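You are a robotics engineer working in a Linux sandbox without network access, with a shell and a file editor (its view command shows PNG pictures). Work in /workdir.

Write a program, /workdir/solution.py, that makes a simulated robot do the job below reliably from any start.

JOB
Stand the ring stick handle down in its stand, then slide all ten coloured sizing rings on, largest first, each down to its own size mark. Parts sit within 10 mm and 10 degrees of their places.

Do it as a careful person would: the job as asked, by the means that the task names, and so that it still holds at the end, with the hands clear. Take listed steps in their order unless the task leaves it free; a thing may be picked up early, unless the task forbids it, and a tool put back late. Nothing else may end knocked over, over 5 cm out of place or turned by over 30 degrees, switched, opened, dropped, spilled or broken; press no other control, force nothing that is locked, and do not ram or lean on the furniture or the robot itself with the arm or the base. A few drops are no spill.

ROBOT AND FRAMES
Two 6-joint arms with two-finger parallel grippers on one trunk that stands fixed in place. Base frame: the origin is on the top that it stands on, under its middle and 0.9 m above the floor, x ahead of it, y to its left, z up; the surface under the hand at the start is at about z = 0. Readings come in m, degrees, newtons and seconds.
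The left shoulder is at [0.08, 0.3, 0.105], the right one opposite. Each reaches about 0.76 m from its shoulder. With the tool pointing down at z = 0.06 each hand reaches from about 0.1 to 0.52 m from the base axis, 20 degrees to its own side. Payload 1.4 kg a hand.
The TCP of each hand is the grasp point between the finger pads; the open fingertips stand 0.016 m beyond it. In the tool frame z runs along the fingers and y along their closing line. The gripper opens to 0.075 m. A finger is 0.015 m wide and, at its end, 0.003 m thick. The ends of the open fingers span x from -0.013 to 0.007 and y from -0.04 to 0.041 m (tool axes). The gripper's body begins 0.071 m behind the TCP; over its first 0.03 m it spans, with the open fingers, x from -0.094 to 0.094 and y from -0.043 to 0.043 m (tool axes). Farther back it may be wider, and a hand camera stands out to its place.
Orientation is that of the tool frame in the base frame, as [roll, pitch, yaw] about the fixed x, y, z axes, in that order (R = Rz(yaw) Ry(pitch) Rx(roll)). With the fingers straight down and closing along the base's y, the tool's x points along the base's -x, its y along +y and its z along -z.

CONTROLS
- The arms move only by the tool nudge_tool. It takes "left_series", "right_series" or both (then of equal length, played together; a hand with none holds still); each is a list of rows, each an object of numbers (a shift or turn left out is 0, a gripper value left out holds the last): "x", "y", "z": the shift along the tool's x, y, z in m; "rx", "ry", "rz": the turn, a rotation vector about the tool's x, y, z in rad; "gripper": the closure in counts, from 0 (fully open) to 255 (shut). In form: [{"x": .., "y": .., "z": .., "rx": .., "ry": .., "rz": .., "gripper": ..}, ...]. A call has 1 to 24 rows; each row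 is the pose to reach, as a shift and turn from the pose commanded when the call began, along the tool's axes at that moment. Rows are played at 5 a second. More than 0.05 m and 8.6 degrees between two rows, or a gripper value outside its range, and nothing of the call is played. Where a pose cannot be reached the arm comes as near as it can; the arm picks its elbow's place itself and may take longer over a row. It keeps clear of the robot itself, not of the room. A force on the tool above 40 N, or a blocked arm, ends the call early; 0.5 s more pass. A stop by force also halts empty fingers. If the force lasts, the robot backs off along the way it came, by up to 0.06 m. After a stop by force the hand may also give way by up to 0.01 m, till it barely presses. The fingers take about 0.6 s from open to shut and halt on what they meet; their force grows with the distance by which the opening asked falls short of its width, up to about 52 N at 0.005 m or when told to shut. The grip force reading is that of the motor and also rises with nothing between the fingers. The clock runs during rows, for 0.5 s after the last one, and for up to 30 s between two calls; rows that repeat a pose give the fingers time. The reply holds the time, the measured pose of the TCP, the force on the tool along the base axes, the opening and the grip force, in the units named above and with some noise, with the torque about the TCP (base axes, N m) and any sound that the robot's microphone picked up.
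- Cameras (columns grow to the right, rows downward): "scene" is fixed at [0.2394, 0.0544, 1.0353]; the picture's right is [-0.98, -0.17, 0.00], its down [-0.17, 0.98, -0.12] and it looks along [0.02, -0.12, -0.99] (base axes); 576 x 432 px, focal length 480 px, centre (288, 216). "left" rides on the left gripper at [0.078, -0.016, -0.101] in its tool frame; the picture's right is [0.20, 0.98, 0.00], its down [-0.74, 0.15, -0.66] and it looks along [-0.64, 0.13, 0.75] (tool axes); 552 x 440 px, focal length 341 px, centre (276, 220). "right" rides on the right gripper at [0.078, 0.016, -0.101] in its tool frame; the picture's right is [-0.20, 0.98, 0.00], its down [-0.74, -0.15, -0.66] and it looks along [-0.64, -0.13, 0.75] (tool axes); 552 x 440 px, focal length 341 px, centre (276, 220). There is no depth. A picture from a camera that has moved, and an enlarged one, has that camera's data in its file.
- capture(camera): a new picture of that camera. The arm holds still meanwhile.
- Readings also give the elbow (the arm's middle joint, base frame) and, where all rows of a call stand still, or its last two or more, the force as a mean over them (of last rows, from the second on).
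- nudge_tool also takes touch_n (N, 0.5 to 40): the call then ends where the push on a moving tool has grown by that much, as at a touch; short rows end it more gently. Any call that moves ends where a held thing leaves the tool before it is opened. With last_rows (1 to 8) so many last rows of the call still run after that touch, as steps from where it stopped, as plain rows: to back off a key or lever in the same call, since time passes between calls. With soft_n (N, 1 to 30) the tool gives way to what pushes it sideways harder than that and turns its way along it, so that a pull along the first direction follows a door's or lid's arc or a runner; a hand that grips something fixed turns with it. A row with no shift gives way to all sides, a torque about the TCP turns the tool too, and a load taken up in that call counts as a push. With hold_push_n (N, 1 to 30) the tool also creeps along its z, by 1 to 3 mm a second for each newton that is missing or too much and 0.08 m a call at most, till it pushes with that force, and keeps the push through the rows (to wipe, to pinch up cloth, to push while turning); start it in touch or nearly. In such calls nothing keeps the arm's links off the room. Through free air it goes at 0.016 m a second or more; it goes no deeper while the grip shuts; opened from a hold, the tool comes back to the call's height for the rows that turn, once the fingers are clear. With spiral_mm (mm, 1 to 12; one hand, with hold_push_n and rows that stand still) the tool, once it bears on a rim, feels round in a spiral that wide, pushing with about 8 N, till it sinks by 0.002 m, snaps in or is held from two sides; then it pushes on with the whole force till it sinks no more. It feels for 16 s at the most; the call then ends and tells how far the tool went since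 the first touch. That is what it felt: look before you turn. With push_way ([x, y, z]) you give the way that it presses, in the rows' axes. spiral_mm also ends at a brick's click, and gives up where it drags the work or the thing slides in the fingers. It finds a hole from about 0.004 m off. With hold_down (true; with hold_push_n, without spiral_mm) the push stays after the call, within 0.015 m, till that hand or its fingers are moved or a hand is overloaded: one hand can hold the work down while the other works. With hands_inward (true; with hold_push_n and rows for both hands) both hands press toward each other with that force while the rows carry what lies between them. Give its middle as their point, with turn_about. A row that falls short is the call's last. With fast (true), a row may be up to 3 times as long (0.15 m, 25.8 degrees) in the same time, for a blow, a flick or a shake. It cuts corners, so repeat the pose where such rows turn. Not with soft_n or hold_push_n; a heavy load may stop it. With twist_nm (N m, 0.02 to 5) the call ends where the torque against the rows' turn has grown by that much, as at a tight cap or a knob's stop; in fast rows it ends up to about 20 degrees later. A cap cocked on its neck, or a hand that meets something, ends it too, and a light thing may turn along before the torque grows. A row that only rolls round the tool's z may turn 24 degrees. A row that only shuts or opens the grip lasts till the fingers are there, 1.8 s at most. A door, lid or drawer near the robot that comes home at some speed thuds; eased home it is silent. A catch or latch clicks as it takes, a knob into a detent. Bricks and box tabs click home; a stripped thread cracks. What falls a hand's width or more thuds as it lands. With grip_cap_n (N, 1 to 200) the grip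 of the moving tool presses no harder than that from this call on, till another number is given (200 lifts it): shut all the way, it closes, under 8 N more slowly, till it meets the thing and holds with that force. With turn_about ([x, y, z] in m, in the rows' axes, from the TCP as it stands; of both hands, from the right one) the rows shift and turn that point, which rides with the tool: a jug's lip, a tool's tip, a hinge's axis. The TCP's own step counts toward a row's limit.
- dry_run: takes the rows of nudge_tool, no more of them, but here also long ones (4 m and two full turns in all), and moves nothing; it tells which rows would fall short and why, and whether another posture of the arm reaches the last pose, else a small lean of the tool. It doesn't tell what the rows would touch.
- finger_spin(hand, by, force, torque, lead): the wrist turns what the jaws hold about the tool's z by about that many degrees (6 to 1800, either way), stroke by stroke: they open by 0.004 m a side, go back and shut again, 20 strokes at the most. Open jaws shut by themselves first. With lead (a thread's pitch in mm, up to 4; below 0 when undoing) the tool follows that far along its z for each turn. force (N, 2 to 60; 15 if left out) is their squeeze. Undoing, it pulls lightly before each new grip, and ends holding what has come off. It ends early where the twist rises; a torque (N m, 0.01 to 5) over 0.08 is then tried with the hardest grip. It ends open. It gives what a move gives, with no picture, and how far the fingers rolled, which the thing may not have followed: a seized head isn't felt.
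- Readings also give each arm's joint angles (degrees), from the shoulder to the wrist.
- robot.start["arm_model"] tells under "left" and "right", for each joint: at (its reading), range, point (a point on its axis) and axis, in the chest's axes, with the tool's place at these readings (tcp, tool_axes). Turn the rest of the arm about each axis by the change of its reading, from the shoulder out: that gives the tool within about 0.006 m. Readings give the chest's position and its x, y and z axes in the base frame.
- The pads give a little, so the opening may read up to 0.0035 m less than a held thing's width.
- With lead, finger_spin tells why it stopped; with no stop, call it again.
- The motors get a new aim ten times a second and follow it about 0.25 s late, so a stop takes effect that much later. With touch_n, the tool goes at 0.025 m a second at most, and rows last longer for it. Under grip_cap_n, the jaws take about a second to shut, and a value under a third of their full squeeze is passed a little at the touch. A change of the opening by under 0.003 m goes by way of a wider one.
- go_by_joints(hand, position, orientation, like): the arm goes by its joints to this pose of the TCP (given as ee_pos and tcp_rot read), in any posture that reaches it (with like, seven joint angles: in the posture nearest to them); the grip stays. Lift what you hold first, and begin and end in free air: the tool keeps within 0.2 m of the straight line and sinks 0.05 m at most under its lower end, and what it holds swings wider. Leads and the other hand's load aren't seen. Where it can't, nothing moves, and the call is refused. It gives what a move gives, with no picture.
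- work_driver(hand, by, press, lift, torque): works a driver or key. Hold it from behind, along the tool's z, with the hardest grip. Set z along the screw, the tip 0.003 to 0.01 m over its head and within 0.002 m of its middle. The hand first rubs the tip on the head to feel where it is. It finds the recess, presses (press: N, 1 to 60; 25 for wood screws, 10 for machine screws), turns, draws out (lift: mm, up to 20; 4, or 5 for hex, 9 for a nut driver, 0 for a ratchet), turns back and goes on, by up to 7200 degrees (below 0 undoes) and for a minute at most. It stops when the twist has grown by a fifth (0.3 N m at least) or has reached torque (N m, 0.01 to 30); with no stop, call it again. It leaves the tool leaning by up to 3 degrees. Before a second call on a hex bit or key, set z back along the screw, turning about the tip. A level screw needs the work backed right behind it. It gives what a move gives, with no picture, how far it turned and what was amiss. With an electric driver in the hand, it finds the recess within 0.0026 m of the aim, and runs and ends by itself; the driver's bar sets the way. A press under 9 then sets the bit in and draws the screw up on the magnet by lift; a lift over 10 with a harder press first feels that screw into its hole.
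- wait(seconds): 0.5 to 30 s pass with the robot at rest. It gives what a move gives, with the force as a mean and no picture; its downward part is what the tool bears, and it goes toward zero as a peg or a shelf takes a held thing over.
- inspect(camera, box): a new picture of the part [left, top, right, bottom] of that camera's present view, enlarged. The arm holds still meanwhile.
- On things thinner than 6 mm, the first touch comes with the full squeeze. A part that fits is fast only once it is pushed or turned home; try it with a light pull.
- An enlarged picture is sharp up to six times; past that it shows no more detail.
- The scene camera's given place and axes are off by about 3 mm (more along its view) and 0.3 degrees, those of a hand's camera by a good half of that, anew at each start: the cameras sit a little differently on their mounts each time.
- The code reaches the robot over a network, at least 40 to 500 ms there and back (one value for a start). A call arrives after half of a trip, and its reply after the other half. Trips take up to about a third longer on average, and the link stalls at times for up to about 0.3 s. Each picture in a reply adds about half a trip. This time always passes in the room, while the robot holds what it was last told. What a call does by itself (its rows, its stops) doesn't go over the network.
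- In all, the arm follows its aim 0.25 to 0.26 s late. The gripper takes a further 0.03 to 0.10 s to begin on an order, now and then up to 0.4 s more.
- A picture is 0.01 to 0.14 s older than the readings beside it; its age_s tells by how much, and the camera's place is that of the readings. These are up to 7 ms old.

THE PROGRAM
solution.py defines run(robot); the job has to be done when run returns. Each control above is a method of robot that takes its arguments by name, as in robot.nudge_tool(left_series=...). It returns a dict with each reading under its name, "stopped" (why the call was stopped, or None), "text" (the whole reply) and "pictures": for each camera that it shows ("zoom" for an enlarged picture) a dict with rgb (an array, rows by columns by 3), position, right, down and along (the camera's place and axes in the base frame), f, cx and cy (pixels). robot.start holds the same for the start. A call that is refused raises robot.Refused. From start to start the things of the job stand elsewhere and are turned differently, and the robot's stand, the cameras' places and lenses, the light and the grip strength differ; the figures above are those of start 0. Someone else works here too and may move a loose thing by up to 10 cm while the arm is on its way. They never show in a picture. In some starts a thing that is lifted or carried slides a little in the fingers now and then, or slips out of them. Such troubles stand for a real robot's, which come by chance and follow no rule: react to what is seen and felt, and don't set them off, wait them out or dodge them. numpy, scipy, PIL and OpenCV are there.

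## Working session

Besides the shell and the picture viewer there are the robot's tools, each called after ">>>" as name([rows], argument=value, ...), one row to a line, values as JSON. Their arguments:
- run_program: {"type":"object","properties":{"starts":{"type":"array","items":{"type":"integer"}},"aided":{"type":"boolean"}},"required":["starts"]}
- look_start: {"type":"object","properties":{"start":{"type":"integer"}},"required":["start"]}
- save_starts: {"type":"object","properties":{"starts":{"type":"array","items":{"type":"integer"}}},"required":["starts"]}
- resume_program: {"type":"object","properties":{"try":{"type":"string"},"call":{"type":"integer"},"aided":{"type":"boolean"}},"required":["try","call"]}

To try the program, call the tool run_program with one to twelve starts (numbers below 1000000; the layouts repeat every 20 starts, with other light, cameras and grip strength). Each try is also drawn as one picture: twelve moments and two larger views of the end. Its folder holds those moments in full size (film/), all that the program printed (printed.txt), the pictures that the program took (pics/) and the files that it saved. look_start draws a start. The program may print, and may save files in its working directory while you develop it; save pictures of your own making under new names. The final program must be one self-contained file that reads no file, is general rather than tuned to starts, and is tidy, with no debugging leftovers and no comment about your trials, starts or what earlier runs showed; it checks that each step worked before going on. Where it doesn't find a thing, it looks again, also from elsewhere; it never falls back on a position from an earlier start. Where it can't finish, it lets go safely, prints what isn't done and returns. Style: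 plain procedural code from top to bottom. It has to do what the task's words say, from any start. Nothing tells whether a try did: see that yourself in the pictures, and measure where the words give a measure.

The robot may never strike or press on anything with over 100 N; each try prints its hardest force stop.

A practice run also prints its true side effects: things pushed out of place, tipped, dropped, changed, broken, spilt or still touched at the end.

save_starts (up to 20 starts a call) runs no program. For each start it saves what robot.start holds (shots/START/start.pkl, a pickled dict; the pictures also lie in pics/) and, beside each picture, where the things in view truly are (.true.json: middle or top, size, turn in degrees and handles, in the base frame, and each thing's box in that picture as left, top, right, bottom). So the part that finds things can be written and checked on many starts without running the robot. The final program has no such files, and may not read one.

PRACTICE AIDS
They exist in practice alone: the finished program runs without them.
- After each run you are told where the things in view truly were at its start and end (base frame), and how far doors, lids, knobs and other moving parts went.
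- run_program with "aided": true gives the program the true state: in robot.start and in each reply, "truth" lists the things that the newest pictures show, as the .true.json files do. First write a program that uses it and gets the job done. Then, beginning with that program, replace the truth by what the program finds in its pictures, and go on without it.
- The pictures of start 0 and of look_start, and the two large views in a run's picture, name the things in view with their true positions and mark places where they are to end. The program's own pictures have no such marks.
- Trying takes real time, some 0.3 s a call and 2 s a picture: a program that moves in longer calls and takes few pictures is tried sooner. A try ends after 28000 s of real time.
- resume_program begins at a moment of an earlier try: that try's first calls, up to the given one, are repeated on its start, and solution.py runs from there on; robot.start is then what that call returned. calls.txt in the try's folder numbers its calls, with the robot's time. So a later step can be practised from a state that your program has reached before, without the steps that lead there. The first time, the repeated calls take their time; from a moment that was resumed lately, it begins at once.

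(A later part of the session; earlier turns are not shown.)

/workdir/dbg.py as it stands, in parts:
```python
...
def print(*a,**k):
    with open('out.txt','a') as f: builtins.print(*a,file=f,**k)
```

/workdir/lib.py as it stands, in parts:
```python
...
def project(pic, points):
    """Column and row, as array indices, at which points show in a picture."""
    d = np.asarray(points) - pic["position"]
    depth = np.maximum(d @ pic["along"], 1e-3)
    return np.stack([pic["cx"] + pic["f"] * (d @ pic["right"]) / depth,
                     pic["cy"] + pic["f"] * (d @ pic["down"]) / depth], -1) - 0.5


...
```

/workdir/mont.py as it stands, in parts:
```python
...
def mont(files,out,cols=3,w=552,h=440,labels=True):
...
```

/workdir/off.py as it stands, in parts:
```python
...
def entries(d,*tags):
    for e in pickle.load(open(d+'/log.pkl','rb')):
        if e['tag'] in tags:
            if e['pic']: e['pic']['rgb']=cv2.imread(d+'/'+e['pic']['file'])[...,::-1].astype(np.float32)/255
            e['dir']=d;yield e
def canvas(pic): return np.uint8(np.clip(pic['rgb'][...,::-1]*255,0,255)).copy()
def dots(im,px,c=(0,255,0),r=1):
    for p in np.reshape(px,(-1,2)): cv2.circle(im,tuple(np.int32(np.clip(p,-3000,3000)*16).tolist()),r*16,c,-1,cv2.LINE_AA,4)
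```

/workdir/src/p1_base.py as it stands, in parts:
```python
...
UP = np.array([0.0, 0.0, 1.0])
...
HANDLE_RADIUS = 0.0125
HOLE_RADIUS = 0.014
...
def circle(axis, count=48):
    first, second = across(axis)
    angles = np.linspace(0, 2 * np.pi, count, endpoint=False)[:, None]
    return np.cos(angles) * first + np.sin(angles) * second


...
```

```bash
cd /workdir; cat src/p4_look.py
```

```text
# ---------------------------------------------------------------- looking

def zoom_box(pic, point, size):
    """The part of a camera's view that shows a thing of this size round a point."""
    whole = np.array(pic["rgb"].shape[1::-1], float)
    part = whole * np.clip(size * pic["f"] / max((point - pic["position"]) @ pic["along"], 0.05) / whole[1], 1 / 6, 1)
    corner = np.clip(project(pic, point) - part / 2, 0, whole - part)
    return [int(round(edge)) for edge in (*corner, *(corner + part))]


def hand_view(job, arm, q):
    return dict(job.robot.start["pictures"][arm.hand], **camera_pose(arm, q))


def look(job, arm, point=None, size=None):
    """A picture of a hand's camera with its calibrated place, enlarged round a point if one is given."""
    if point is None:
        pic = job.robot.capture(camera=arm.hand)["pictures"][arm.hand]
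    else:
        box = zoom_box(hand_view(job, arm, angles(arm)), point, size)
        pic = job.robot.inspect(camera=arm.hand, box=box)["pictures"]["zoom"]
    return dict(balanced(pic, 1.0), **camera_pose(arm, angles(arm)))


def scene_pose(job, error):
    """The scene camera's place after a shift and a turn of the one that it is said to have."""
    given = job.robot.start["pictures"]["scene"]
    pose = {name: turn(np.radians(error[3:])) @ given[name] for name in ("right", "down", "along")}
    return dict(pose, position=given["position"] + error[:3])


def overview(job):
    """The whole bench from above, put together from enlarged pictures with their exposures evened out."""
    whole = job.robot.capture(camera="scene")["pictures"]["scene"]
    height, width = whole["rgb"].shape[:2]
    rows = []
    for top in range(0, height, height // 4):
        rows.append([])
        for left in range(0, width, width // 4):
            box = [left, top, left + width // 4, top + height // 4]
            tile = job.robot.inspect(camera="scene", box=box)["pictures"]["zoom"]["rgb"].astype(np.float32)
            small = cv2.resize(tile, None, fx=0.25, fy=0.25, interpolation=cv2.INTER_AREA)
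            rows[-1].append(tile * np.median((whole["rgb"][top:box[3], left:box[2]] + 1.0) / (small + 1)))
    pic = dict(scene_pose(job, job.scene_error), rgb=np.vstack([np.hstack(row) for row in rows]),
               f=4 * whole["f"], cx=4 * whole["cx"], cy=4 * whole["cy"])
    wood = wood_colour(pic["rgb"])
    return balanced(pic, 1.0 if wood is None else 0.8 / wood[0])


# ---------------------------------------------------------------- calibration

# How far each unknown may be off. An arm: six joint zeros, the give of five gears, the place and the tilt
# of its foot and the aim of its camera. The scene camera: its place and its aim.
ARM_DOUBT = np.array([0.7, 1, 1.5, 3, 2, 3, 0.04, 0.08, 0.15, 0.5, 0.7, 0.03, 0.03, 0.03, 0.5, 1, 0.2, 0.2, 0.2])
SCENE_DOUBT = np.array([0.003, 0.003, 0.006, 0.3, 0.3, 0.3])


def adjusted(arm, error):
    """A copy of the arm with these errors allowed for; its camera swings about the pads that it sees."""
    zeros, flex, shift, tilt, aim = np.split(error, [6, 11, 14, 16])
    arm, aim = copy(arm), turn(np.radians(aim))
    arm.offsets, arm.flex = arm.offsets + zeros, arm.flex + [0, *flex]
    arm.root, arm.base = arm.root + shift, turn(np.radians([*tilt, 0])) @ arm.base
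    arm.lens, arm.mount = aim @ arm.lens, PAD_CORNER + aim @ (arm.mount - PAD_CORNER)
    return arm


def drift_at_home(arm):
    """How far the tool lies from where it is read in the middle of its range, where the readings are best."""
    true = forward(arm, HOME + arm.offsets + arm.flex * weight_torque(arm, HOME))[0]
    return true - forward(make_arm(arm.hand, arm.side), HOME)[0]


def pad_corner_ray(pics, corner):
    """The sight line to the end of a finger pad, from pictures of it before different backgrounds."""
    red = cv2.GaussianBlur(np.max([pic["rgb"][..., 0] for pic in pics], 0), (0, 0), 1)
    labels = cv2.connectedComponents(np.uint8(red < np.percentile(red, [3, 60]).mean()))[1]
    on_finger = labels[-1][labels[-1] > 0]
    pixels = np.argwhere(labels == np.bincount(on_finger, minlength=1).argmax())[:, ::-1]
    inward = unit(project(pics[0], PAD_CORNER) - project(pics[0], corner))
    onward = np.sign(corner[1]) * np.array([-inward[1], inward[0]])
    return ray(pics[0], pixels[np.argsort(pixels @ (inward + 0.8 * onward))[-5:]].mean(0))


def find_mount(job, arm):
    """Find where the camera sits on the hand: where its sight lines to both open pads meet."""
    corners = [PAD_CORNER + [0, side * OPENING / 2, 0] for side in (-1, 1)]
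    on_tool = dict(zip(("right", "down", "along"), arm.lens.T), position=arm.mount)
    boxes = [zoom_box(dict(job.robot.start["pictures"][arm.hand], **on_tool), corner, 0.03) for corner in corners]
    pics = [], []
    for bearing in (-40, -20, 0, 20):
        travel(job, arm, np.array([bearing, -15, 95, 82, 90, 0.0]))
        for box, taken in zip(boxes, pics):
            pic = job.robot.inspect(camera=arm.hand, box=box)["pictures"]["zoom"]
            taken.append(dict(balanced(pic, 1.0), **on_tool))
    flat = [np.eye(3) - np.outer(way, way) for way in map(pad_corner_ray, pics, corners)]
    mount = np.linalg.solve(sum(flat), sum(m @ corner for m, corner in zip(flat, corners)))
    print('mount',mount,flat[0]@(mount-corners[0]))  # DEBUG
    if np.linalg.norm(mount - arm.mount) < 0.012:
        arm.mount = mount


def landmarks(job, above):
    """The rings and the boards' labels as the scene camera shows them, for the hands' cameras to find."""
    marks = [SimpleNamespace(name=name, point=point, patch=None) for name, point in job.rings.items()]
    for point in (label for board in job.boards for label in board.labels):
        patch = top_view(above, box_around(point - 0.00025, 0.02), BOARD_TOP, 0.0005)[0][:80, :80]
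        marks.append(SimpleNamespace(name=None, point=point, patch=cv2.resize(patch, (40, 40), interpolation=cv2.INTER_AREA)))
    return marks


def well_seen(pic, points):
    distance = np.linalg.norm(points - pic["position"], axis=-1)
    return in_view(pic, points, 10) & (distance < 0.65) & (pic["position"][2] > 0.42 * distance)


def telling_postures(job, arm, marks, count):
    """Postures from which the landmarks tell the most about the arm's errors."""
    points = np.array([mark.point for mark in marks])
    nudged = [adjusted(arm, error) for error in np.diag(ARM_DOUBT / 100)]
    options = []
    for q in job.chance.uniform([-35, -30, 30, 10, 50, -80], [80, 50, 120, 82, 130, 80], (4000, 6)):
        pic = hand_view(job, arm, q)
        seen = points[well_seen(pic, points) & (project(pic, points)[:, 1] < 0.95 * pic["cy"])]
        if len(options) < 150 and len(seen) >= 4 and min(clearance(job, arm, q)) > 0.08:
            pixels = [project(hand_view(job, a, q + a.offsets + a.flex * weight_torque(arm, q)), seen).ravel()
                      for a in [arm, *nudged]]
            slopes = 100 * (np.array(pixels[1:]) - pixels[0])
            options.append((q, slopes @ slopes.T))
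    known, chosen = np.eye(len(ARM_DOUBT)), []
    while options and len(chosen) < count:
        q, told = options.pop(np.argmax([np.linalg.slogdet(known + told)[1] for _, told in options]))
        known, chosen = known + told, chosen + [q]
    return sorted(chosen, key=lambda q: q[5])


def sightings(pic, marks, reach):
    """Indices of the landmarks found within so many pixels of their expected places, and their pixels."""
    found = []
    for index, mark in enumerate(marks):
        if not well_seen(pic, mark.point):
            continue
        if mark.name is None:
            span = 1.2 * reach / pic["f"] * np.linalg.norm(mark.point - pic["position"])
            pixel, score = match_label(pic, mark.patch, mark.point, round(span, 3))
            sure = score > 0.75
        else:
            pixel, score = match_ring(pic, mark.name, mark.point, reach)
            sure = score > 0.3 and (mark.name in HUES or reach < 10)
        if sure:
            found.append((index, *pixel))
    found = np.reshape(found, (-1, 3))
    return found[:, 0].astype(int), found[:, 1:]


def fit_errors(job, above, marks, views):
    """The errors of both arms and of the scene camera that make all pictures agree."""
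    doubt = np.concatenate([ARM_DOUBT, ARM_DOUBT, SCENE_DOUBT])
    points = np.array([mark.point for mark in marks])
    from_above = project(above, points)

    def unpack(unknowns):
        left, right, scene = np.split(unknowns * doubt, [len(ARM_DOUBT), 2 * len(ARM_DOUBT)])
        pic = dict(above, **scene_pose(job, job.scene_error + scene))
        rays = ray(pic, from_above)
        places = pic["position"] + rays * (points[:, 2:] - pic["position"][2]) / rays[:, 2:]
        arms = [adjusted(view.arm, left if view.arm.hand == "left" else right) for view in views]
        pics = [dict(view.pic, **camera_pose(arm, angles(arm))) for view, arm in zip(views, arms)]
        return (left, right, scene), places, pics

    def misfit(unknowns, found, scatter):
        errors, places, pics = unpack(unknowns)
        drifts = [drift_at_home(adjusted(arm, error)) / 0.004 for arm, error in zip(job.arms, errors)]
        off = np.concatenate([(project(pic, places[which]) - pixels).ravel()
                              for pic, (which, pixels) in zip(pics, found)])
        return np.concatenate([off / scatter / (1 + (off / scatter) ** 2) ** 0.25, unknowns, *drifts])

    unknowns = np.zeros(len(doubt))
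    for reach, scatter in ((50, 4), (20, 1), (8, 0.5)):
        _, places, pics = unpack(unknowns)
        for mark, place in zip(marks, places):
            mark.point = place
        found = [sightings(pic, marks, reach) for pic in pics]
        unknowns = least_squares(misfit, unknowns, args=(found, scatter), max_nfev=12).x
    errors, places, pics = unpack(unknowns)
    if len(sys.argv)>1 and 'runs' in sys.argv[1]: [print(v.arm.hand[0],v.arm.reading.round(),' '.join('%s(%.1f,%.1f)'%((marks[i].name or 'L')[:2],*(p-project(pic,places[i]))) for i,p in zip(w,px))) for v,pic,(w,px) in zip(views,pics,found)]  # DEBUG
    agreeing = [(np.linalg.norm(project(pic, places[which]) - pixels, axis=1) < 1.5).sum()
                for pic, (which, pixels) in zip(pics, found)]
    return errors, np.array(agreeing)


def calibrate(job, above):
    marks, views = landmarks(job, above), []
    for arm in job.arms:
        find_mount(job, arm)
        for q in telling_postures(job, arm, marks, 14):
            if travel(job, arm, q):
                views.append(SimpleNamespace(arm=copy(arm), pic=look(job, arm)))
        travel(job, arm, PARKED)
    pickle.dump((job.arms,job.robot.start,dict(above,rgb=None),marks,[(v.arm,dict(v.pic,rgb=np.uint8(v.pic['rgb']*255+.5))) for v in views],dict(TRUTH)),open('cal.pk','wb'))  # DEBUG
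    errors, agreeing = fit_errors(job, above, marks, views)
    for arm, error in zip(job.arms, errors):
        vars(arm).update(vars(adjusted(arm, error)))
    job.scene_error = job.scene_error + errors[2]
    return errors, agreeing
```

```bash
cd /workdir; cat src/p5_stick.py; cat dbg.py; cat e6.py; cat build.sh ed.py
```

```text
# ---------------------------------------------------------------- the stick

def hold_point(axes, height):
    """The point between the pads that is this high over the ground on which the leaning fingers stand."""
    steep = ramp(-axes[2, 0], 0.35, 0.0)
    return PAD_CORNER * [1 - steep, 1, 1] + height * axes[2]


def touch_down(job, arm, point, height):
    """Lower the hand from the shoulder till the fingertips stand on the ground; returns how high the point is."""
    follow(job, arm, [swung(arm, angles(arm), point, height - 0.004, SHOULDER)], 0.3, free=False)
    relax(job, arm)
    return tool_point(arm, angles(arm), point)[2]


def onto(start, end):
    """The least turn that takes one direction into another."""
    return Rotation.align_vectors(end, start)[0].as_matrix()


def stick_grasps(job, tip, axis):
    """Ways to take the lying stick at its balance point, with the camera over its tip or over its handle."""
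    grasps = []
    for arm in job.arms:
        for about, tilt in ((0, 15), (0, 25), (0, 32), (0, 38), (180, 0), (180, 15)):
            axes = leaning(np.degrees(np.arctan2(axis[1], axis[0])) + about, tilt)
            point = tip + STICK_BALANCE * axis
            hold = hold_point(axes, point[2])
            q = inverse(arm, point - axes @ hold, axes)
            if joint_margin(q) > 3 and clearance(job, arm, q)[0] > 0:
                grasps.append(SimpleNamespace(arm=arm, q=q, hold=hold, way=axis @ axes, tilt=tilt))
    return grasps


def upright_posture(job, grasp, axes, height):
    """The posture, with the tool turned about so, that has the handle's end this high over the stand's mouth."""
    axes = onto(axes @ grasp.way, -UP) @ axes
    return inverse(grasp.arm, job.stand + height * UP - axes @ handle_end(grasp), axes)


def handle_end(grasp):
    return grasp.hold + (STICK_LENGTH - STICK_BALANCE) * grasp.way


def plan_stick(job, tip, axis):
    """The grasp and the tool's axes over the stand that leave the joints the most room, or None."""
    plans = []
    for grasp in stick_grasps(job, tip, axis):
        for heading in range(0, 360, 5):
            axes = rot("z", heading) @ onto(grasp.way, -UP)
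            postures = [upright_posture(job, grasp, axes, height) for height in (0.035, -0.055)]
            room = min(map(joint_margin, [grasp.q, *postures]))
            if room > 2 and clearance(job, grasp.arm, postures[1])[0] > 0.005:
                plans.append((room - 0.7 * max(grasp.tilt - 32, 0), grasp, axes))
    return max(plans, key=lambda plan: plan[0])[1:] if plans else None


def take_stick(job, grasp, tip, axis):
    arm, point, collar = grasp.arm, tip + STICK_BALANCE * axis, tip + COLLAR * axis
    if not travel(job, arm, swung(arm, grasp.q, grasp.hold, 0.05, SHOULDER)):
        return False
    pic = look(job, arm, collar, 0.08)
    pixel, score = match_collar(pic, collar, axis, 0.008)
    seen = on_plane(pic, pixel, collar, UP)
    keep(job,'collar',pic,stick=(tip,axis));print('   collar',score,seen-collar)  # DEBUG
    if score < 0.4:
        return False
    line_up(job, arm, grasp.hold, point + 0.7 * (seen - collar), SHOULDER, 0.0015)
    z=touch_down(job, arm, grasp.hold, point[2]);print('   touch',z-point[2])  # DEBUG
    set_fingers(job, arm, 0)
    if arm.width < 0.015:
        return False
    grasp.way = axis @ forward(arm, angles(arm))[1]
    arm.weight = STICK_WEIGHT
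    arm.load = np.array([[*(grasp.hold + (from_tip - STICK_BALANCE) * grasp.way), 0.014]
                         for from_tip in np.linspace(0.01, 0.278, 13)])
    return follow(job, arm, [swung(arm, angles(arm), grasp.hold, 0.1, SHOULDER)], 0.4) and arm.width > 0.015


def sight_handle(job, grasp, reach):
    """Look along the held stick for where it lies in the hand and where the stand's hole is."""
    arm = grasp.arm
    tcp, axes = forward(arm, angles(arm))
    end, way = tcp + axes @ handle_end(grasp), axes @ grasp.way
    collar = end - (STICK_LENGTH - COLLAR) * way
    pic = look(job, arm, end, 0.09)
    (at_collar, collar_score), (at_end, end_score), (at_hole, hole_score) = (
        match_collar(pic, collar, way, reach), match_rim(pic, end, way, HANDLE_RADIUS, reach, True),
        match_rim(pic, job.stand, UP, HOLE_RADIUS, min(reach, 0.008), False))
    keep(job,'handle',pic,end=end,way=way);print('   handle %.2f %.2f %.2f'%(collar_score,end_score,hole_score),(on_plane(pic,at_collar,collar,way)-collar)*1e3,(on_plane(pic,at_end,end,way)-end)*1e3,(on_plane(pic,at_hole,job.stand,UP)-job.stand)*1e3,TRUTH.get('ring stick',{}).get('foot_top_z'),end[2])  # DEBUG
    if min(collar_score, end_score, hole_score) < 0.3:
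        return False
    end = on_plane(pic, at_end, end, way)
    grasp.way = unit(end - on_plane(pic, at_collar, collar, way)) @ axes
    grasp.hold = (end - tcp) @ axes - (STICK_LENGTH - STICK_BALANCE) * grasp.way
    job.stand = on_plane(pic, at_hole, job.stand, UP)
    return True


def lower_into_stand(job, grasp, axes):
    """Set the handle into the hole; where it meets the rim instead, lift it, look and aim again."""
    arm = grasp.arm
    for attempt in range(6):
        follow(job, arm, [upright_posture(job, grasp, axes, 0.024)], 0.3)
        sight_handle(job, grasp, 0.012)
        follow(job, arm, [upright_posture(job, grasp, axes, 0.014)], 0.3)
        for _ in range(3):
            sight_handle(job, grasp, 0.003)
            if line_up(job, arm, handle_end(grasp), job.stand, SHOULDER, 0.0004) < 0.001:
                break
        entry = swung(arm, angles(arm), handle_end(grasp), STAND_TOP - 0.005, SHOULDER)
        follow(job, arm, [entry, upright_posture(job, grasp, axes, -0.016)], 0.08, free=False)
        print('   entry',tool_point(arm, angles(arm), handle_end(grasp))-job.stand)  # DEBUG
        if tool_point(arm, angles(arm), handle_end(grasp))[2] < STAND_TOP - 0.009:
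            follow(job, arm, [upright_posture(job, grasp, axes, -depth) for depth in (0.03, 0.045, 0.06)], 0.15, free=False)
            print('   down',tool_point(arm, angles(arm), handle_end(grasp))-job.stand)  # DEBUG
            return True
    return False


def let_go(job, arm, width):
    arm.weight, arm.load = 0.0, np.zeros((0, 4))
    relax(job, arm)
    set_fingers(job, arm, width)


def back_away(job, arm, distance):
    """Draw the open hand level away from the stick."""
    tcp, axes = forward(arm, angles(arm))
    back = -unit(axes[:, 2] * [1, 1, 0])
    for share in (1, 0.75, 0.5, 0.3):
        path = straight(arm, angles(arm), tcp + share * distance * back, axes)
        if path is not None:
            return follow(job, arm, path, 0.5)
    return False


def stand_stick(job, tip, axis):
    for arm in job.arms:
        set_fingers(job, arm, 0.042)
    grasp, axes = plan_stick(job, tip, axis)
    arm = grasp.arm
    if not take_stick(job, grasp, tip, axis):
        return False
    if not travel(job, arm, upright_posture(job, grasp, axes, 0.035), 0.6) or not lower_into_stand(job, grasp, axes):
        return False
    let_go(job, arm, 0.055)
    back_away(job, arm, 0.07)
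    job.tip = job.stand + 0.24 * UP
    return travel(job, arm, PARKED)



# ======== development only
import pickle,time
np.set_printoptions(precision=4,suppress=True,linewidth=200)
LOG=[];TRUTH={}
class Spy:
    def __init__(s,r):
        s._r=r;s.start=r.start;s.Refused=r.Refused;s.n=0;s.last=r.start;s.note(r.start)
    def note(s,r):
        for t in r.get('truth') or []: TRUTH[t['name']]=t
    def __getattr__(s,k):
        f=getattr(s._r,k)
        def g(**a):
            s.n+=1;r=f(**a);s.note(r)
            if 'left_width' in r: s.last=r
            if r.get('stopped'): print('   STOPPED',s.n,r['stopped'])
            return r
        return g
def keep(job,tag,pic=None,**k):
    if pic is not None:
        fn='k%03d_%s.png'%(len(LOG),tag);cv2.imwrite(fn,np.uint8(np.clip(pic['rgb'][...,::-1]*255+.5,0,255)));pic=dict(pic,rgb=None,file=fn)
    LOG.append(dict(tag=tag,pic=pic,n=job.robot.n,arms=[copy(a) for a in job.arms],truth=dict(TRUTH),stand=job.stand,tip=job.tip,**k))
def dump(): pickle.dump(LOG,open('log.pkl','wb'))
def tru(n): return np.array(TRUTH[n if 'stick' in n else n+' sizing ring']['centre'])
def survey(job,above):
    job.boards=find_boards(above)
    job.rings={n:resting_place(above,job.boards,p) for n,(p,s) in find_rings(above,BENCH,SIZES).items()}
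    job.stand=find_stand(above,BENCH)[0]
def begin(robot):
    robot=Spy(robot)
    job=SimpleNamespace(robot=robot,arms=[make_arm('left',1),make_arm('right',-1)],stand=None,tip=None,scene_error=np.zeros(6),chance=np.random.default_rng(0))
    take_readings(job,robot.start)
    for arm in job.arms:
        anchor(job,arm);travel(job,arm,PARKED)
    t=time.process_time()
    above=overview(job);survey(job,above)
    print(calibrate(job,above)[1])
    above.update(scene_pose(job,job.scene_error));survey(job,above);job.above=above
    job.off=np.median([job.rings[n]-tru(n) for n in SIZES],0);print('off',job.off,np.std([job.rings[n]-tru(n) for n in SIZES],0),job.stand-tru('ring stick stand'))
    return job
def run(robot):
    try: main(begin(robot))
    except Exception:
        import traceback;print(''.join(traceback.format_exc().splitlines(True)[-9:]))
    dump()
import builtins
def print(*a,**k):
    with open('out.txt','a') as f: builtins.print(*a,file=f,**k)
def main(job):
    tip,ax,s=find_lying_stick(job.above,BENCH)
    print(stand_stick(job,tip,ax))
    job.robot.capture(camera='scene');print(TRUTH['ring stick'],tru('ring stick stand'),job.robot.n)
    pickle.dump({k:v for k,v in vars(job).items() if k not in('robot','above')},open('job.pk','wb'))
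cd /workdir; cat src/p*.py > lib.py
import re,glob
def _f(test):
    fs=[f for f in sorted(glob.glob('/workdir/src/p*.py')) if test(open(f).read())];assert len(fs)==1,fs;return fs[0]
def sub(a,b):
    try: f=_f(lambda s:a in s)
    except AssertionError: print('NOT FOUND/AMBIGUOUS',a);raise
    s=open(f).read();open(f,'w').write(s.replace(a,b))
def func(name,new):
    pat=r'^def %s\(.*?\n\n\n(?=\S|\Z)'%name;f=_f(lambda s:re.search(pat,s,re.S|re.M));s=open(f).read();m=re.search(pat,s,re.S|re.M)
    open(f,'w').write(s[:m.start()]+(new.strip('\n')+'\n\n\n' if new else '')+s[m.end():])
```

```bash
cd /workdir; sh build.sh; cat lib.py dbg.py e6.py > solution.py; cat off.py mont.py; cat e5.py; cat runs/013_start0/out.txt 2>/dev/null | tail -30; ls runs/013_start0 | head -30
```

```text
from lib import *
import json,glob,pickle,time
np.set_printoptions(precision=3,suppress=True,linewidth=200)
def layout(i):
    T={}
    for f in glob.glob(f'shots/{i}/pics/*.true.json')+glob.glob(f'shots/{i}/*.true.json'):
        d=json.load(open(f));d=d if isinstance(d,list) else d.get('things',d)
        for t in d: T[t['name']]=t
    return T
def C(t): return np.array(t.get('centre',t.get('middle')))
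def fake(i):
    T=layout(i)
    job=SimpleNamespace(arms=[make_arm('left',1),make_arm('right',-1)],stand=None,tip=None,chance=np.random.default_rng(0),T=T)
    for a in job.arms: a.reading=PARKED.copy()
    job.stand=C(T['ring stick stand'])+.03*UP if 'ring stick stand' in T else None
    job.rings={n:C(T[n+' sizing ring']) for n in SIZES if n+' sizing ring' in T}
    return job
import mont
def entries(d,*tags):
    for e in pickle.load(open(d+'/log.pkl','rb')):
        if e['tag'] in tags:
            if e['pic']: e['pic']['rgb']=cv2.imread(d+'/'+e['pic']['file'])[...,::-1].astype(np.float32)/255
            e['dir']=d;yield e
def canvas(pic): return np.uint8(np.clip(pic['rgb'][...,::-1]*255,0,255)).copy()
def dots(im,px,c=(0,255,0),r=1):
    for p in np.reshape(px,(-1,2)): cv2.circle(im,tuple(np.int32(np.clip(p,-3000,3000)*16).tolist()),r*16,c,-1,cv2.LINE_AA,4)
import sys,numpy as np,cv2,os
def mont(files,out,cols=3,w=552,h=440,labels=True):
    ims=[]
    for f in files:
        im=cv2.imread(f) if isinstance(f,str) else f
        s=min(w/im.shape[1],h/im.shape[0])
        im=cv2.resize(im,None,fx=s,fy=s,interpolation=cv2.INTER_AREA if s<1 else cv2.INTER_CUBIC)
        c=np.zeros((h,w,3),np.uint8); c[:im.shape[0],:im.shape[1]]=im[:h,:w]
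        if labels and isinstance(f,str): cv2.putText(c,os.path.basename(f)[:-4],(3,14),0,0.5,(0,0,255),1)
        ims.append(c)
    while len(ims)%cols: ims.append(ims[0]*0)
    cv2.imwrite(out,np.vstack([np.hstack(ims[i:i+cols]) for i in range(0,len(ims),cols)]))
if __name__=='__main__':
    cols=int(sys.argv[1]); w=int(sys.argv[2])
    mont(sys.argv[3:],'/workdir/pics/m.png',cols,w,int(w*440/552))
def watch(job,arm,point,want,z):
    best=None
    for q in job.chance.uniform([-60,-50,30,-20,60,-30],[100,40,150,82,120,30],(6000,6)):
        pic=hand_view(job,arm,q);px=project(pic,point);d=point-pic['position']
        if not(60<px[0]<490 and 50<px[1]<110) or d@pic['along']<.1: continue
        c=np.linalg.norm(d)+2*abs(pic['position'][2]-z)
        if (best is None or c<best[0]) and min(clearance(job,arm,q))>.06: best=c,q
    print('watch',best);travel(job,arm,best[1])
def main(job):
    tip,ax,s=find_lying_stick(job.above,BENCH);print(tip,ax,s)
    g=tip+.175*ax;hold=np.array([.001,0,.008]);best=(-99,)
    for arm in job.arms:
        for al in (20,30):
            hd=np.degrees(np.arctan2(ax[1],ax[0]));R=leaning(hd,al);qp=inverse(arm,g-R@hold,R)
            for psi in range(0,360,5):
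                F=rot('z',psi)@rot('y',90+1.66)@leaning(0,al)
                qs=[inverse(arm,job.stand+(z+.115)*UP-F@hold,F) for z in (.015,-.055)]
                m=min(joint_margin(q) for q in qs+[qp])
                if m>best[0]: best=(m,arm,R,F,qs)
    m,arm,R,F,qs=best;other=other_arm(job,arm)
    set_fingers(job,arm,.05)
    print(travel(job,arm,swung(arm,inverse(arm,g-R@hold,R),hold,.06,1)));line_up(job,arm,hold,g,1,.001)
    keep(job,'over',look(job,arm),stick=(tip,ax))
    follow(job,arm,[swung(arm,angles(arm),hold,g[2],1)]);print(tool_point(arm,angles(arm),hold)-g)
    keep(job,'at',look(job,arm),stick=(tip,ax))
    set_fingers(job,arm,0);print(arm.width,job.robot.last[arm.hand+'_grip_force'])
    follow(job,arm,[swung(arm,angles(arm),hold,.11,1)],.4);keep(job,'up',look(job,arm));print(TRUTH['ring stick'])
    d=R.T@ax;arm.load=np.array([[*(hold+(s-.175)*d),.014] for s in np.linspace(.005,.28,12)])
    print(travel(job,arm,inverse(arm,job.stand+(.04+.115)*UP-F@hold,F),.6))
    end=hold+.115*d
    follow(job,arm,straight(arm,angles(arm),job.stand+.012*UP-F@end,F))
    line_up(job,arm,end,job.stand,1,.0005)
    watch(job,other,job.stand,None,.16)
    def pics(tag):
        keep(job,tag,look(job,arm),end=end,d=d);keep(job,tag+'z',look(job,arm,job.stand,.07));keep(job,tag+'o',look(job,other));keep(job,tag+'oz',look(job,other,job.stand+.02*UP,.1))
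        print(tag,job.robot.n,TRUTH['ring stick'],TRUTH['ring stick stand'],tool_point(arm,angles(arm),hold-.03*d)-job.off,job.robot.last[arm.hand+'_force'])
    pics('hover')
    follow(job,arm,np.linspace(angles(arm),swung(arm,angles(arm),end,.052,1),8));pics('in')
    follow(job,arm,straight(arm,angles(arm),job.stand-.048*UP-F@end,F,.005));pics('down')
    if TRUTH['ring stick']['centre'][2]<.175:
        set_fingers(job,arm,.05);p,F=forward(arm,angles(arm))
        follow(job,arm,straight(arm,angles(arm),p-.07*F[:,2],F));pics('free')
calls.txt
film
film.png
log.pkl
pics
printed.txt
solution.py
```

>>> run_program(starts=[0,3], aided=true)

```text
start 0: the program ran to its end; ended at 267 s after 139 calls; force stops 0; side effects: none; picture: runs/014_start0/film.png
truly, at the start (base frame, m): ring stick stand middle [0.35, 0.085, 0.03], turned -100.0 degrees; ring stick middle [0.487, -0.036, 0.01], turned 90.0 degrees; black sizing ring middle [0.453, 0.231, 0.004], turned 115.0 degrees; blue sizing ring middle [0.45, 0.179, 0.004], turned 158.0 degrees; purple sizing ring middle [0.459, 0.124, 0.004], turned 56.0 degrees; green sizing ring middle [0.21, 0.166, 0.01], turned 33.0 degrees; teal sizing ring middle [0.326, -0.147, 0.004], turned 75.0 degrees; white sizing ring middle [0.311, -0.078, 0.004], turned 143.0 degrees; orange sizing ring middle [0.489, -0.103, 0.004], turned 159.0 degrees; yellow sizing ring middle [0.325, -0.321, 0.004], turned 13.0 degrees; red sizing ring middle [0.301, -0.006, 0.004], turned -164.0 degrees; pink sizing ring middle [0.244, -0.202, 0.01], turned -164.0 degrees; brass wire spool middle [0.502, 0.37, 0.011], turned -90.0 degrees; wire nippers handle middle [0.555, 0.276, 0.007], turned to 20.0 degrees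 (shut 20.0, open 0.0); wire nippers middle [0.575, 0.245, 0.007], turned -142.0 degrees; wrapped bead ring middle [0.455, 0.487, 0.004], turned -90.0 degrees
truly, at the end (base frame, m): ring stick stand middle [0.35, 0.085, 0.03], turned -100.0 degrees; ring stick middle [0.35, 0.085, 0.157], turned -76.0 degrees; black sizing ring middle [0.453, 0.231, 0.004], turned 115.0 degrees; blue sizing ring middle [0.45, 0.179, 0.004], turned 158.0 degrees; purple sizing ring middle [0.459, 0.124, 0.004], turned 56.0 degrees; green sizing ring middle [0.21, 0.166, 0.01], turned 33.0 degrees; teal sizing ring middle [0.326, -0.147, 0.004], turned 75.0 degrees; white sizing ring middle [0.311, -0.078, 0.004], turned 143.0 degrees; orange sizing ring middle [0.489, -0.103, 0.004], turned 159.0 degrees; yellow sizing ring middle [0.325, -0.321, 0.004], turned 13.0 degrees; red sizing ring middle [0.301, -0.006, 0.004], turned -164.0 degrees; pink sizing ring middle [0.244, -0.202, 0.01], turned -164.0 degrees; ring size board middle [0.21, 0.155, 0.003], turned -100.0 degrees
truly, parts that move: wire nippers handle turns from 20 (shut) to 0 (open) degrees: 20 at the start, 20 to 20 on the way, 20 at the end; chain-nose pliers handle turns from 34 (shut) to 0 (open) degrees: 34 at the start, 34 to 34 on the way, 34 at the end; green ring box lid turns from 0 (shut) to 95 (open) degrees: -0 at the start, -0 to -0 on the way, -0 at the end

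start 3: the program ran to its end; ended at 470 s after 256 calls; force stops 0; side effects: ring stick is still touched; picture: runs/014_start3/film.png
truly, at the start (base frame, m): ring stick stand middle [0.296, 0.023, 0.03], turned -167.0 degrees; ring stick middle [0.437, -0.136, 0.01], turned 90.0 degrees; black sizing ring middle [0.424, -0.024, 0.004], turned -4.0 degrees; blue sizing ring middle [0.269, 0.206, 0.004], turned 33.0 degrees; purple sizing ring middle [0.407, 0.054, 0.004], turned -176.0 degrees; green sizing ring middle [0.281, 0.126, 0.004], turned -23.0 degrees; white sizing ring middle [0.254, -0.082, 0.004], turned -146.0 degrees; orange sizing ring middle [0.497, -0.022, 0.004], turned -93.0 degrees; yellow sizing ring middle [0.209, -0.062, 0.01], turned 34.0 degrees; red sizing ring middle [0.35, -0.296, 0.004], turned -165.0 degrees; pink sizing ring middle [0.215, -0.387, 0.01], turned -104.0 degrees; brass wire spool middle [0.452, 0.27, 0.011], turned -90.0 degrees; wrapped bead ring middle [0.405, 0.387, 0.004], turned -90.0 degrees; wire tail middle [0.431, 0.378, 0.0], turned -90.0 degrees; brass wire middle [0.525, -0.28, 0.001]; steel bench block middle [0.28, 0.4, 0.01], turned -82.0 degrees
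truly, at the end (base frame, m): ring stick stand middle [0.296, 0.023, 0.03], turned -167.0 degrees; ring stick middle [0.289, 0.023, 0.205], turned -107.0 degrees; black sizing ring middle [0.424, -0.024, 0.004], turned -4.0 degrees; blue sizing ring middle [0.269, 0.206, 0.004], turned 33.0 degrees; purple sizing ring middle [0.407, 0.054, 0.004], turned -176.0 degrees; green sizing ring middle [0.281, 0.126, 0.004], turned -23.0 degrees; teal sizing ring middle [0.152, 0.066, 0.01], turned -114.0 degrees; white sizing ring middle [0.254, -0.082, 0.004], turned -146.0 degrees; orange sizing ring middle [0.497, -0.022, 0.004], turned -93.0 degrees; yellow sizing ring middle [0.209, -0.062, 0.01], turned 34.0 degrees; red sizing ring middle [0.35, -0.296, 0.004], turned -165.0 degrees; pink sizing ring middle [0.215, -0.387, 0.01], turned -104.0 degrees; ring size board middle [0.176, 0.017, 0.003], turned -88.0 degrees; stone bead middle [0.457, 0.028, 0.003], turned -94.0 degrees; wire nippers handle middle [0.505, 0.176, 0.007], turned to 20.0 degrees (shut 20.0, open 0.0); rawhide mallet middle [0.213, 0.591, 0.019], turned 86.0 degrees
truly, parts that move: chain-nose pliers handle turns from 34 (shut) to 0 (open) degrees: 34 at the start, 34 to 34 on the way, 34 at the end; green ring box lid turns from 0 (shut) to 95 (open) degrees: -0 at the start, -0 to -0 on the way, -0 at the end; wire nippers handle turns from 20 (shut) to 0 (open) degrees: 20 at the start, 20 to 20 on the way, 20 at the end
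```

```bash
cd /workdir; cat runs/014_start0/out.txt; cat runs/014_start3/out.txt | cut -c1-200 | head -60; ls runs/014_start3 | head -40
```

```text
mount [ 0.0762 -0.015  -0.1003] [-0.  0. -0.]
mount [ 0.0786  0.0148 -0.0994] [0. 0. 0.]
[ 3  2  9 12  5  8  8  0  8  9  1  3  7  6  2  4  6  0  3  5  5 10 13  7  0  5  2  1]
off [-0.0044  0.0014  0.    ] [0.0006 0.0003 0.    ] [-0.0036  0.0016  0.03  ]
   collar 0.6669414043426514 [0.0019 0.0024 0.    ]
      line_up [2.5 2.1 1.6 1.6 0.9]
   touch 0.005163640583779952
   handle 0.50 0.56 0.44 [5.1922 1.1994 0.0228] [4.2466 0.8134 0.0205] [-2.453  -0.1352  0.    ] [0.091, 0.382] 0.08726114011039494
   handle 0.52 0.61 0.42 [-0.3211 -0.0279  0.0002] [-0.1888  0.004   0.0001] [-0.0926  0.4924  0.    ] [0.079, 0.37] 0.07561876456836635
      line_up [0.9 0.4 0.8 0.9 0.9 0.9 0.2]
   entry [ 0.0005 -0.0002 -0.0136]
   down [ 0.0043 -0.0013 -0.052 ]
True
{'name': 'ring stick', 'centre': [0.35, 0.085, 0.157], 'size': [0.025, 0.025, 0.29], 'yaw': -76.0, 'tilt': 0, 'foot_top_z': [0.012, 0.302]} [0.35  0.085 0.03 ] 139
mount [ 0.0798 -0.0163 -0.1003] [0. 0. 0.]
mount [ 0.0773  0.0147 -0.1015] [-0.0001  0.     -0.0001]
[ 5  6  8  6  3  5  7  2  3  5  0 14  3  7  0  5  5  2  7  3  9 14  7  9  2  3  8  5]
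off [-0.0002 -0.0013  0.    ] [0.0008 0.0008 0.    ] [ 0.0001 -0.0014  0.03  ]
   collar 0.6895395517349243 [-0.0001 -0.0007  0.    ]
      line_up [1.6 1.6 0.9]
   touch 0.0017224431176538994
   handle 0.44 0.69 0.64 [1.1193 0.1719 0.007 ] [0.4658 0.5735 0.0072] [-3.7388  1.9211  0.    ] [0.091, 0.382] 0.0878124867467789
   handle 0.42 0.62 0.50 [ 0.6301 -0.0579 -0.002 ] [ 0.0242 -0.1977 -0.002 ] [-0.065  -0.0329  0.    ] [0.076, 0.367] 0.07288866392242614
      line_up [0.3]
   entry [ 0.006  -0.0013 -0.0048]
   handle 0.43 0.68 0.66 [-0.8975  0.0856 -0.0181] [-0.4978  0.156  -0.0108] [-2.0838  0.0041  0.    ] [0.089, 0.38] 0.08609206067673508
   handle 0.42 0.72 0.65 [ 0.7758 -0.1028  0.0107] [0.0085 0.1085 0.    ] [0.5078 0.6513 0.    ] [0.082, 0.373] 0.07842995398240891
      line_up [2.6 2.5 2.2 2.2 2.1 2.1 2.1 2.3 2.1 2.1]
   handle 0.45 0.65 0.57 [-0.0699 -0.007  -0.0003] [ 0.0045 -0.1608 -0.0021] [ 0.5177 -0.4662 -0.    ] [0.082, 0.373] 0.07841732648465972
      line_up [1.5 1.5 1.5 1.2 1.2 1.5 1.5 1.5 1.9 1.9]
   handle 0.44 0.65 0.58 [0.0085 0.0255 0.0003] [-0.0017  0.0348  0.0004] [ 0.656  -0.2284  0.    ] [0.082, 0.373] 0.07842062803799685
      line_up [1.4 1.4 1.4 1.5 1.2 1.5 1.4 1.4 1.5 1.2]
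   entry [ 0.0031  0.0004 -0.0048]
   handle 0.43 0.69 0.65 [-0.7517  0.0486 -0.0091] [-0.0991  0.0305 -0.0013] [-1.6575 -0.1237  0.    ] [0.086, 0.378] 0.08298092427008474
   handle 0.41 0.74 0.69 [ 0.8008 -0.0722  0.0073] [-0.0318  0.1964 -0.0008] [ 0.6181 -0.0094  0.    ] [0.077, 0.368] 0.07433608189557298
      line_up [3.1 1.4 1.1 0.8 0.8 0.8 0.8 0.8 2.1 0.7]
   handle 0.42 0.64 0.53 [-0.1409  0.0297  0.0004] [ 0.0644 -0.2902 -0.002 ] [ 1.3612 -0.4023  0.    ] [0.08, 0.372] 0.07701390874966606
      line_up [0.6 0.8 0.6 0.6 0.6 0.4]
   entry [ 0.0028  0.0018 -0.0043]
   handle 0.45 0.74 0.70 [-0.9747  0.03   -0.0101] [-1.3094  0.3802 -0.0157] [-2.3522  0.9562  0.    ] [0.088, 0.379] 0.0850089378948973
   handle 0.43 0.64 0.47 [0.0585 0.0288 0.0001] [ 0.179  -0.1906  0.0018] [ 2.1868 -1.9479  0.    ] [0.078, 0.369] 0.07493428063257437
      line_up [0.8 1.2 1.8 1.5 1.2 1.2 0.7 0.9 0.7 0.7]
   entry [ 0.0026 -0.0006 -0.0042]
   handle 0.47 0.76 0.72 [-0.6511  0.0427 -0.006 ] [-2.7879  0.627  -0.0277] [-1.9116  2.6423  0.    ] [0.09, 0.38] 0.08604547352380146
   handle 0.44 0.56 0.25 [ 0.1715  0.0463 -0.0004] [ 0.2634 -0.2875  0.0009] [ 2.0319 -2.374   0.    ] [0.076, 0.367] 0.07302311111738816
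      line_up [2.2 1.  1.3 1.1 1.1 0.8 0.8 0.8 0.3]
   handle 0.46 0.57 0.33 [0.0157 0.0148 0.0002] [ 0.2468 -0.2881  0.0005] [ 1.5834 -1.116   0.    ] [0.078, 0.369] 0.07445101386148177
      line_up [1.9 1.6 1.3 1.2 1.2 1.1 1.3 1.  1.  0.7]
   handle 0.47 0.61 0.48 [0.0354 0.0112 0.0007] [-0.0596  0.0428 -0.0012] [ 0.2132 -0.0449  0.    ] [0.079, 0.37] 0.07617517710089179
      line_up [1.  0.8 0.8 0.8 0.3]
   entry [ 0.0038  0.0004 -0.0047]
   handle 0.48 0.75 0.71 [-0.1582  0.0559 -0.002 ] [-1.2192  0.3139 -0.0146] [-2.0034  0.568   0.    ] [0.089, 0.38] 0.0853344030847681
   handle 0.46 0.62 0.39 [ 0.0646  0.0208 -0.0003] [ 0.1209 -0.1915  0.001 ] [ 1.4289 -1.9724  0.    ] [0.077, 0.368] 0.07358291626460595
      line_up [2.4 1.9 1.7 1.2 1.2 1.2 0.7 0.7 0.7 0.7]
   handle 0.47 0.72 0.67 [-0.0534  0.0294 -0.001 ] [-0.1228  0.0032 -0.0018] [0.1894 1.6749 0.    ] [0.08, 0.372] 0.07697428887661356
      line_up [1.9 0.9 1.  1.  0.4 0.4 0.4 0.1]
   handle 0.48 0.65 0.55 [-0.0035 -0.0185 -0.0001] [0.0617 0.0098 0.0011] [ 0.2128 -0.2935  0.    ] [0.08, 0.372] 0.0773229946867443
      line_up [0.4 0.4]
   entry [ 0.0034  0.0008 -0.0046]
False
{'name': 'ring stick', 'centre': [0.289, 0.023, 0.205], 'size': [0.025, 0.025, 0.29], 'yaw': -107.0, 'tilt': 4, 'foot_top_z': [0.059, 0.351]} [0.296 0.023 0.03 ] 256
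cal.pk
calls.txt
film
film.png
job.pk
k000_collar.png
k001_handle.png
k002_handle.png
k003_handle.png
k004_handle.png
k005_handle.png
k006_handle.png
k007_handle.png
k008_handle.png
k009_handle.png
k010_handle.png
k011_handle.png
k012_handle.png
k013_handle.png
k014_handle.png
k015_handle.png
k016_handle.png
k017_handle.png
k018_handle.png
k019_handle.png
log.pkl
out.txt
pics
printed.txt
solution.py
```

```bash
cd /workdir; cat > t.py <<'E'
from off import *
ims=[]
for e in list(entries('runs/014_start3','handle'))[:6]:
    pic=e['pic'];im=canvas(pic)
    dots(im,project(pic,e['end']+HANDLE_RADIUS*circle(e['way'])));dots(im,project(pic,e['stand']+HOLE_RADIUS*circle(UP)),(0,0,255))
    ims.append(im);print([a.reading for a in e['arms']],e['truth']['ring stick'],e['end'],e['way'],e['stand'],pic['position'])
mont.mont(ims,'pics/m.png',3)
E
python3 t.py; sed -n 120,140p runs/014_start3/calls.txt | cut -c1-200
```

```text
[array([-85.2, -25.1,  94.2,  79.9,  89.7,   0.2]), array([ 76.6,  16.7,  95.7,  63.6, 148.7, -92.2])] {'name': 'ring stick', 'centre': [0.295, 0.022, 0.237], 'size': [0.025, 0.025, 0.29], 'yaw': -107.0, 'tilt': 2, 'foot_top_z': [0.091, 0.382]} [0.297 0.023 0.088] [ 0.005  0.009 -1.   ] [0.296 0.022 0.06 ] [0.239 0.015 0.32 ]
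[array([-85.2, -25.1,  94.2,  79.9,  89.7,   0.2]), array([ 77.5,  18.5,  96.8,  63.2, 149. , -89.6])] {'name': 'ring stick', 'centre': [0.29, 0.025, 0.222], 'size': [0.025, 0.025, 0.29], 'yaw': -108.0, 'tilt': 2, 'foot_top_z': [0.076, 0.367]} [0.292 0.025 0.073] [-0.002  0.01  -1.   ] [0.292 0.024 0.06 ] [0.234 0.018 0.305]
[array([-85.2, -25.1,  94.2,  79.8,  89.7,   0.2]), array([ 77.7,  18.1,  95.6,  65. , 150.9, -89.9])] {'name': 'ring stick', 'centre': [0.289, 0.025, 0.235], 'size': [0.025, 0.025, 0.29], 'yaw': -107.0, 'tilt': 4, 'foot_top_z': [0.089, 0.38]} [0.295 0.024 0.086] [ 0.02  -0.007 -1.   ] [0.292 0.024 0.06 ] [0.229 0.02  0.317]
[array([-85.2, -25.1,  94.3,  79.8,  89.7,   0.2]), array([ 77.7,  18.3,  96.6,  64. , 150.2, -89.5])] {'name': 'ring stick', 'centre': [0.289, 0.024, 0.227], 'size': [0.025, 0.025, 0.29], 'yaw': -107.0, 'tilt': 3, 'foot_top_z': [0.082, 0.373]} [0.292 0.024 0.078] [ 0.014 -0.001 -1.   ] [0.29  0.024 0.06 ] [0.23  0.019 0.31 ]
[array([-85.2, -25.1,  94.3,  79.8,  89.7,   0.2]), array([ 77.7,  18.2,  96.7,  63.3, 150.1, -89.6])] {'name': 'ring stick', 'centre': [0.289, 0.025, 0.227], 'size': [0.025, 0.025, 0.29], 'yaw': -107.0, 'tilt': 3, 'foot_top_z': [0.082, 0.373]} [0.293 0.026 0.078] [ 0.003  0.013 -1.   ] [0.291 0.024 0.06 ] [0.231 0.019 0.31 ]
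[array([-85.2, -25.1,  94.3,  79.8,  89.7,   0.1]), array([ 77.6,  18.2,  96.7,  63.3, 150.1, -89.6])] {'name': 'ring stick', 'centre': [0.289, 0.024, 0.227], 'size': [0.025, 0.025, 0.29], 'yaw': -107.0, 'tilt': 3, 'foot_top_z': [0.082, 0.373]} [0.294 0.025 0.078] [ 0.004  0.011 -1.   ] [0.291 0.024 0.06 ] [0.231 0.018 0.31 ]
120 248.7 s nudge_tool
121 249.1 s inspect
122 252.7 s nudge_tool
123 255.9 s nudge_tool
124 259.0 s nudge_tool
125 259.3 s inspect
126 262.1 s nudge_tool
127 262.5 s inspect
128 264.1 s nudge_tool
129 265.6 s nudge_tool
130 267.0 s nudge_tool
131 268.4 s nudge_tool
132 269.9 s nudge_tool
133 271.3 s nudge_tool
134 272.8 s nudge_tool
135 274.2 s nudge_tool
136 275.7 s nudge_tool
137 277.1 s nudge_tool
138 277.4 s inspect
139 279.1 s nudge_tool
140 280.5 s nudge_tool
```

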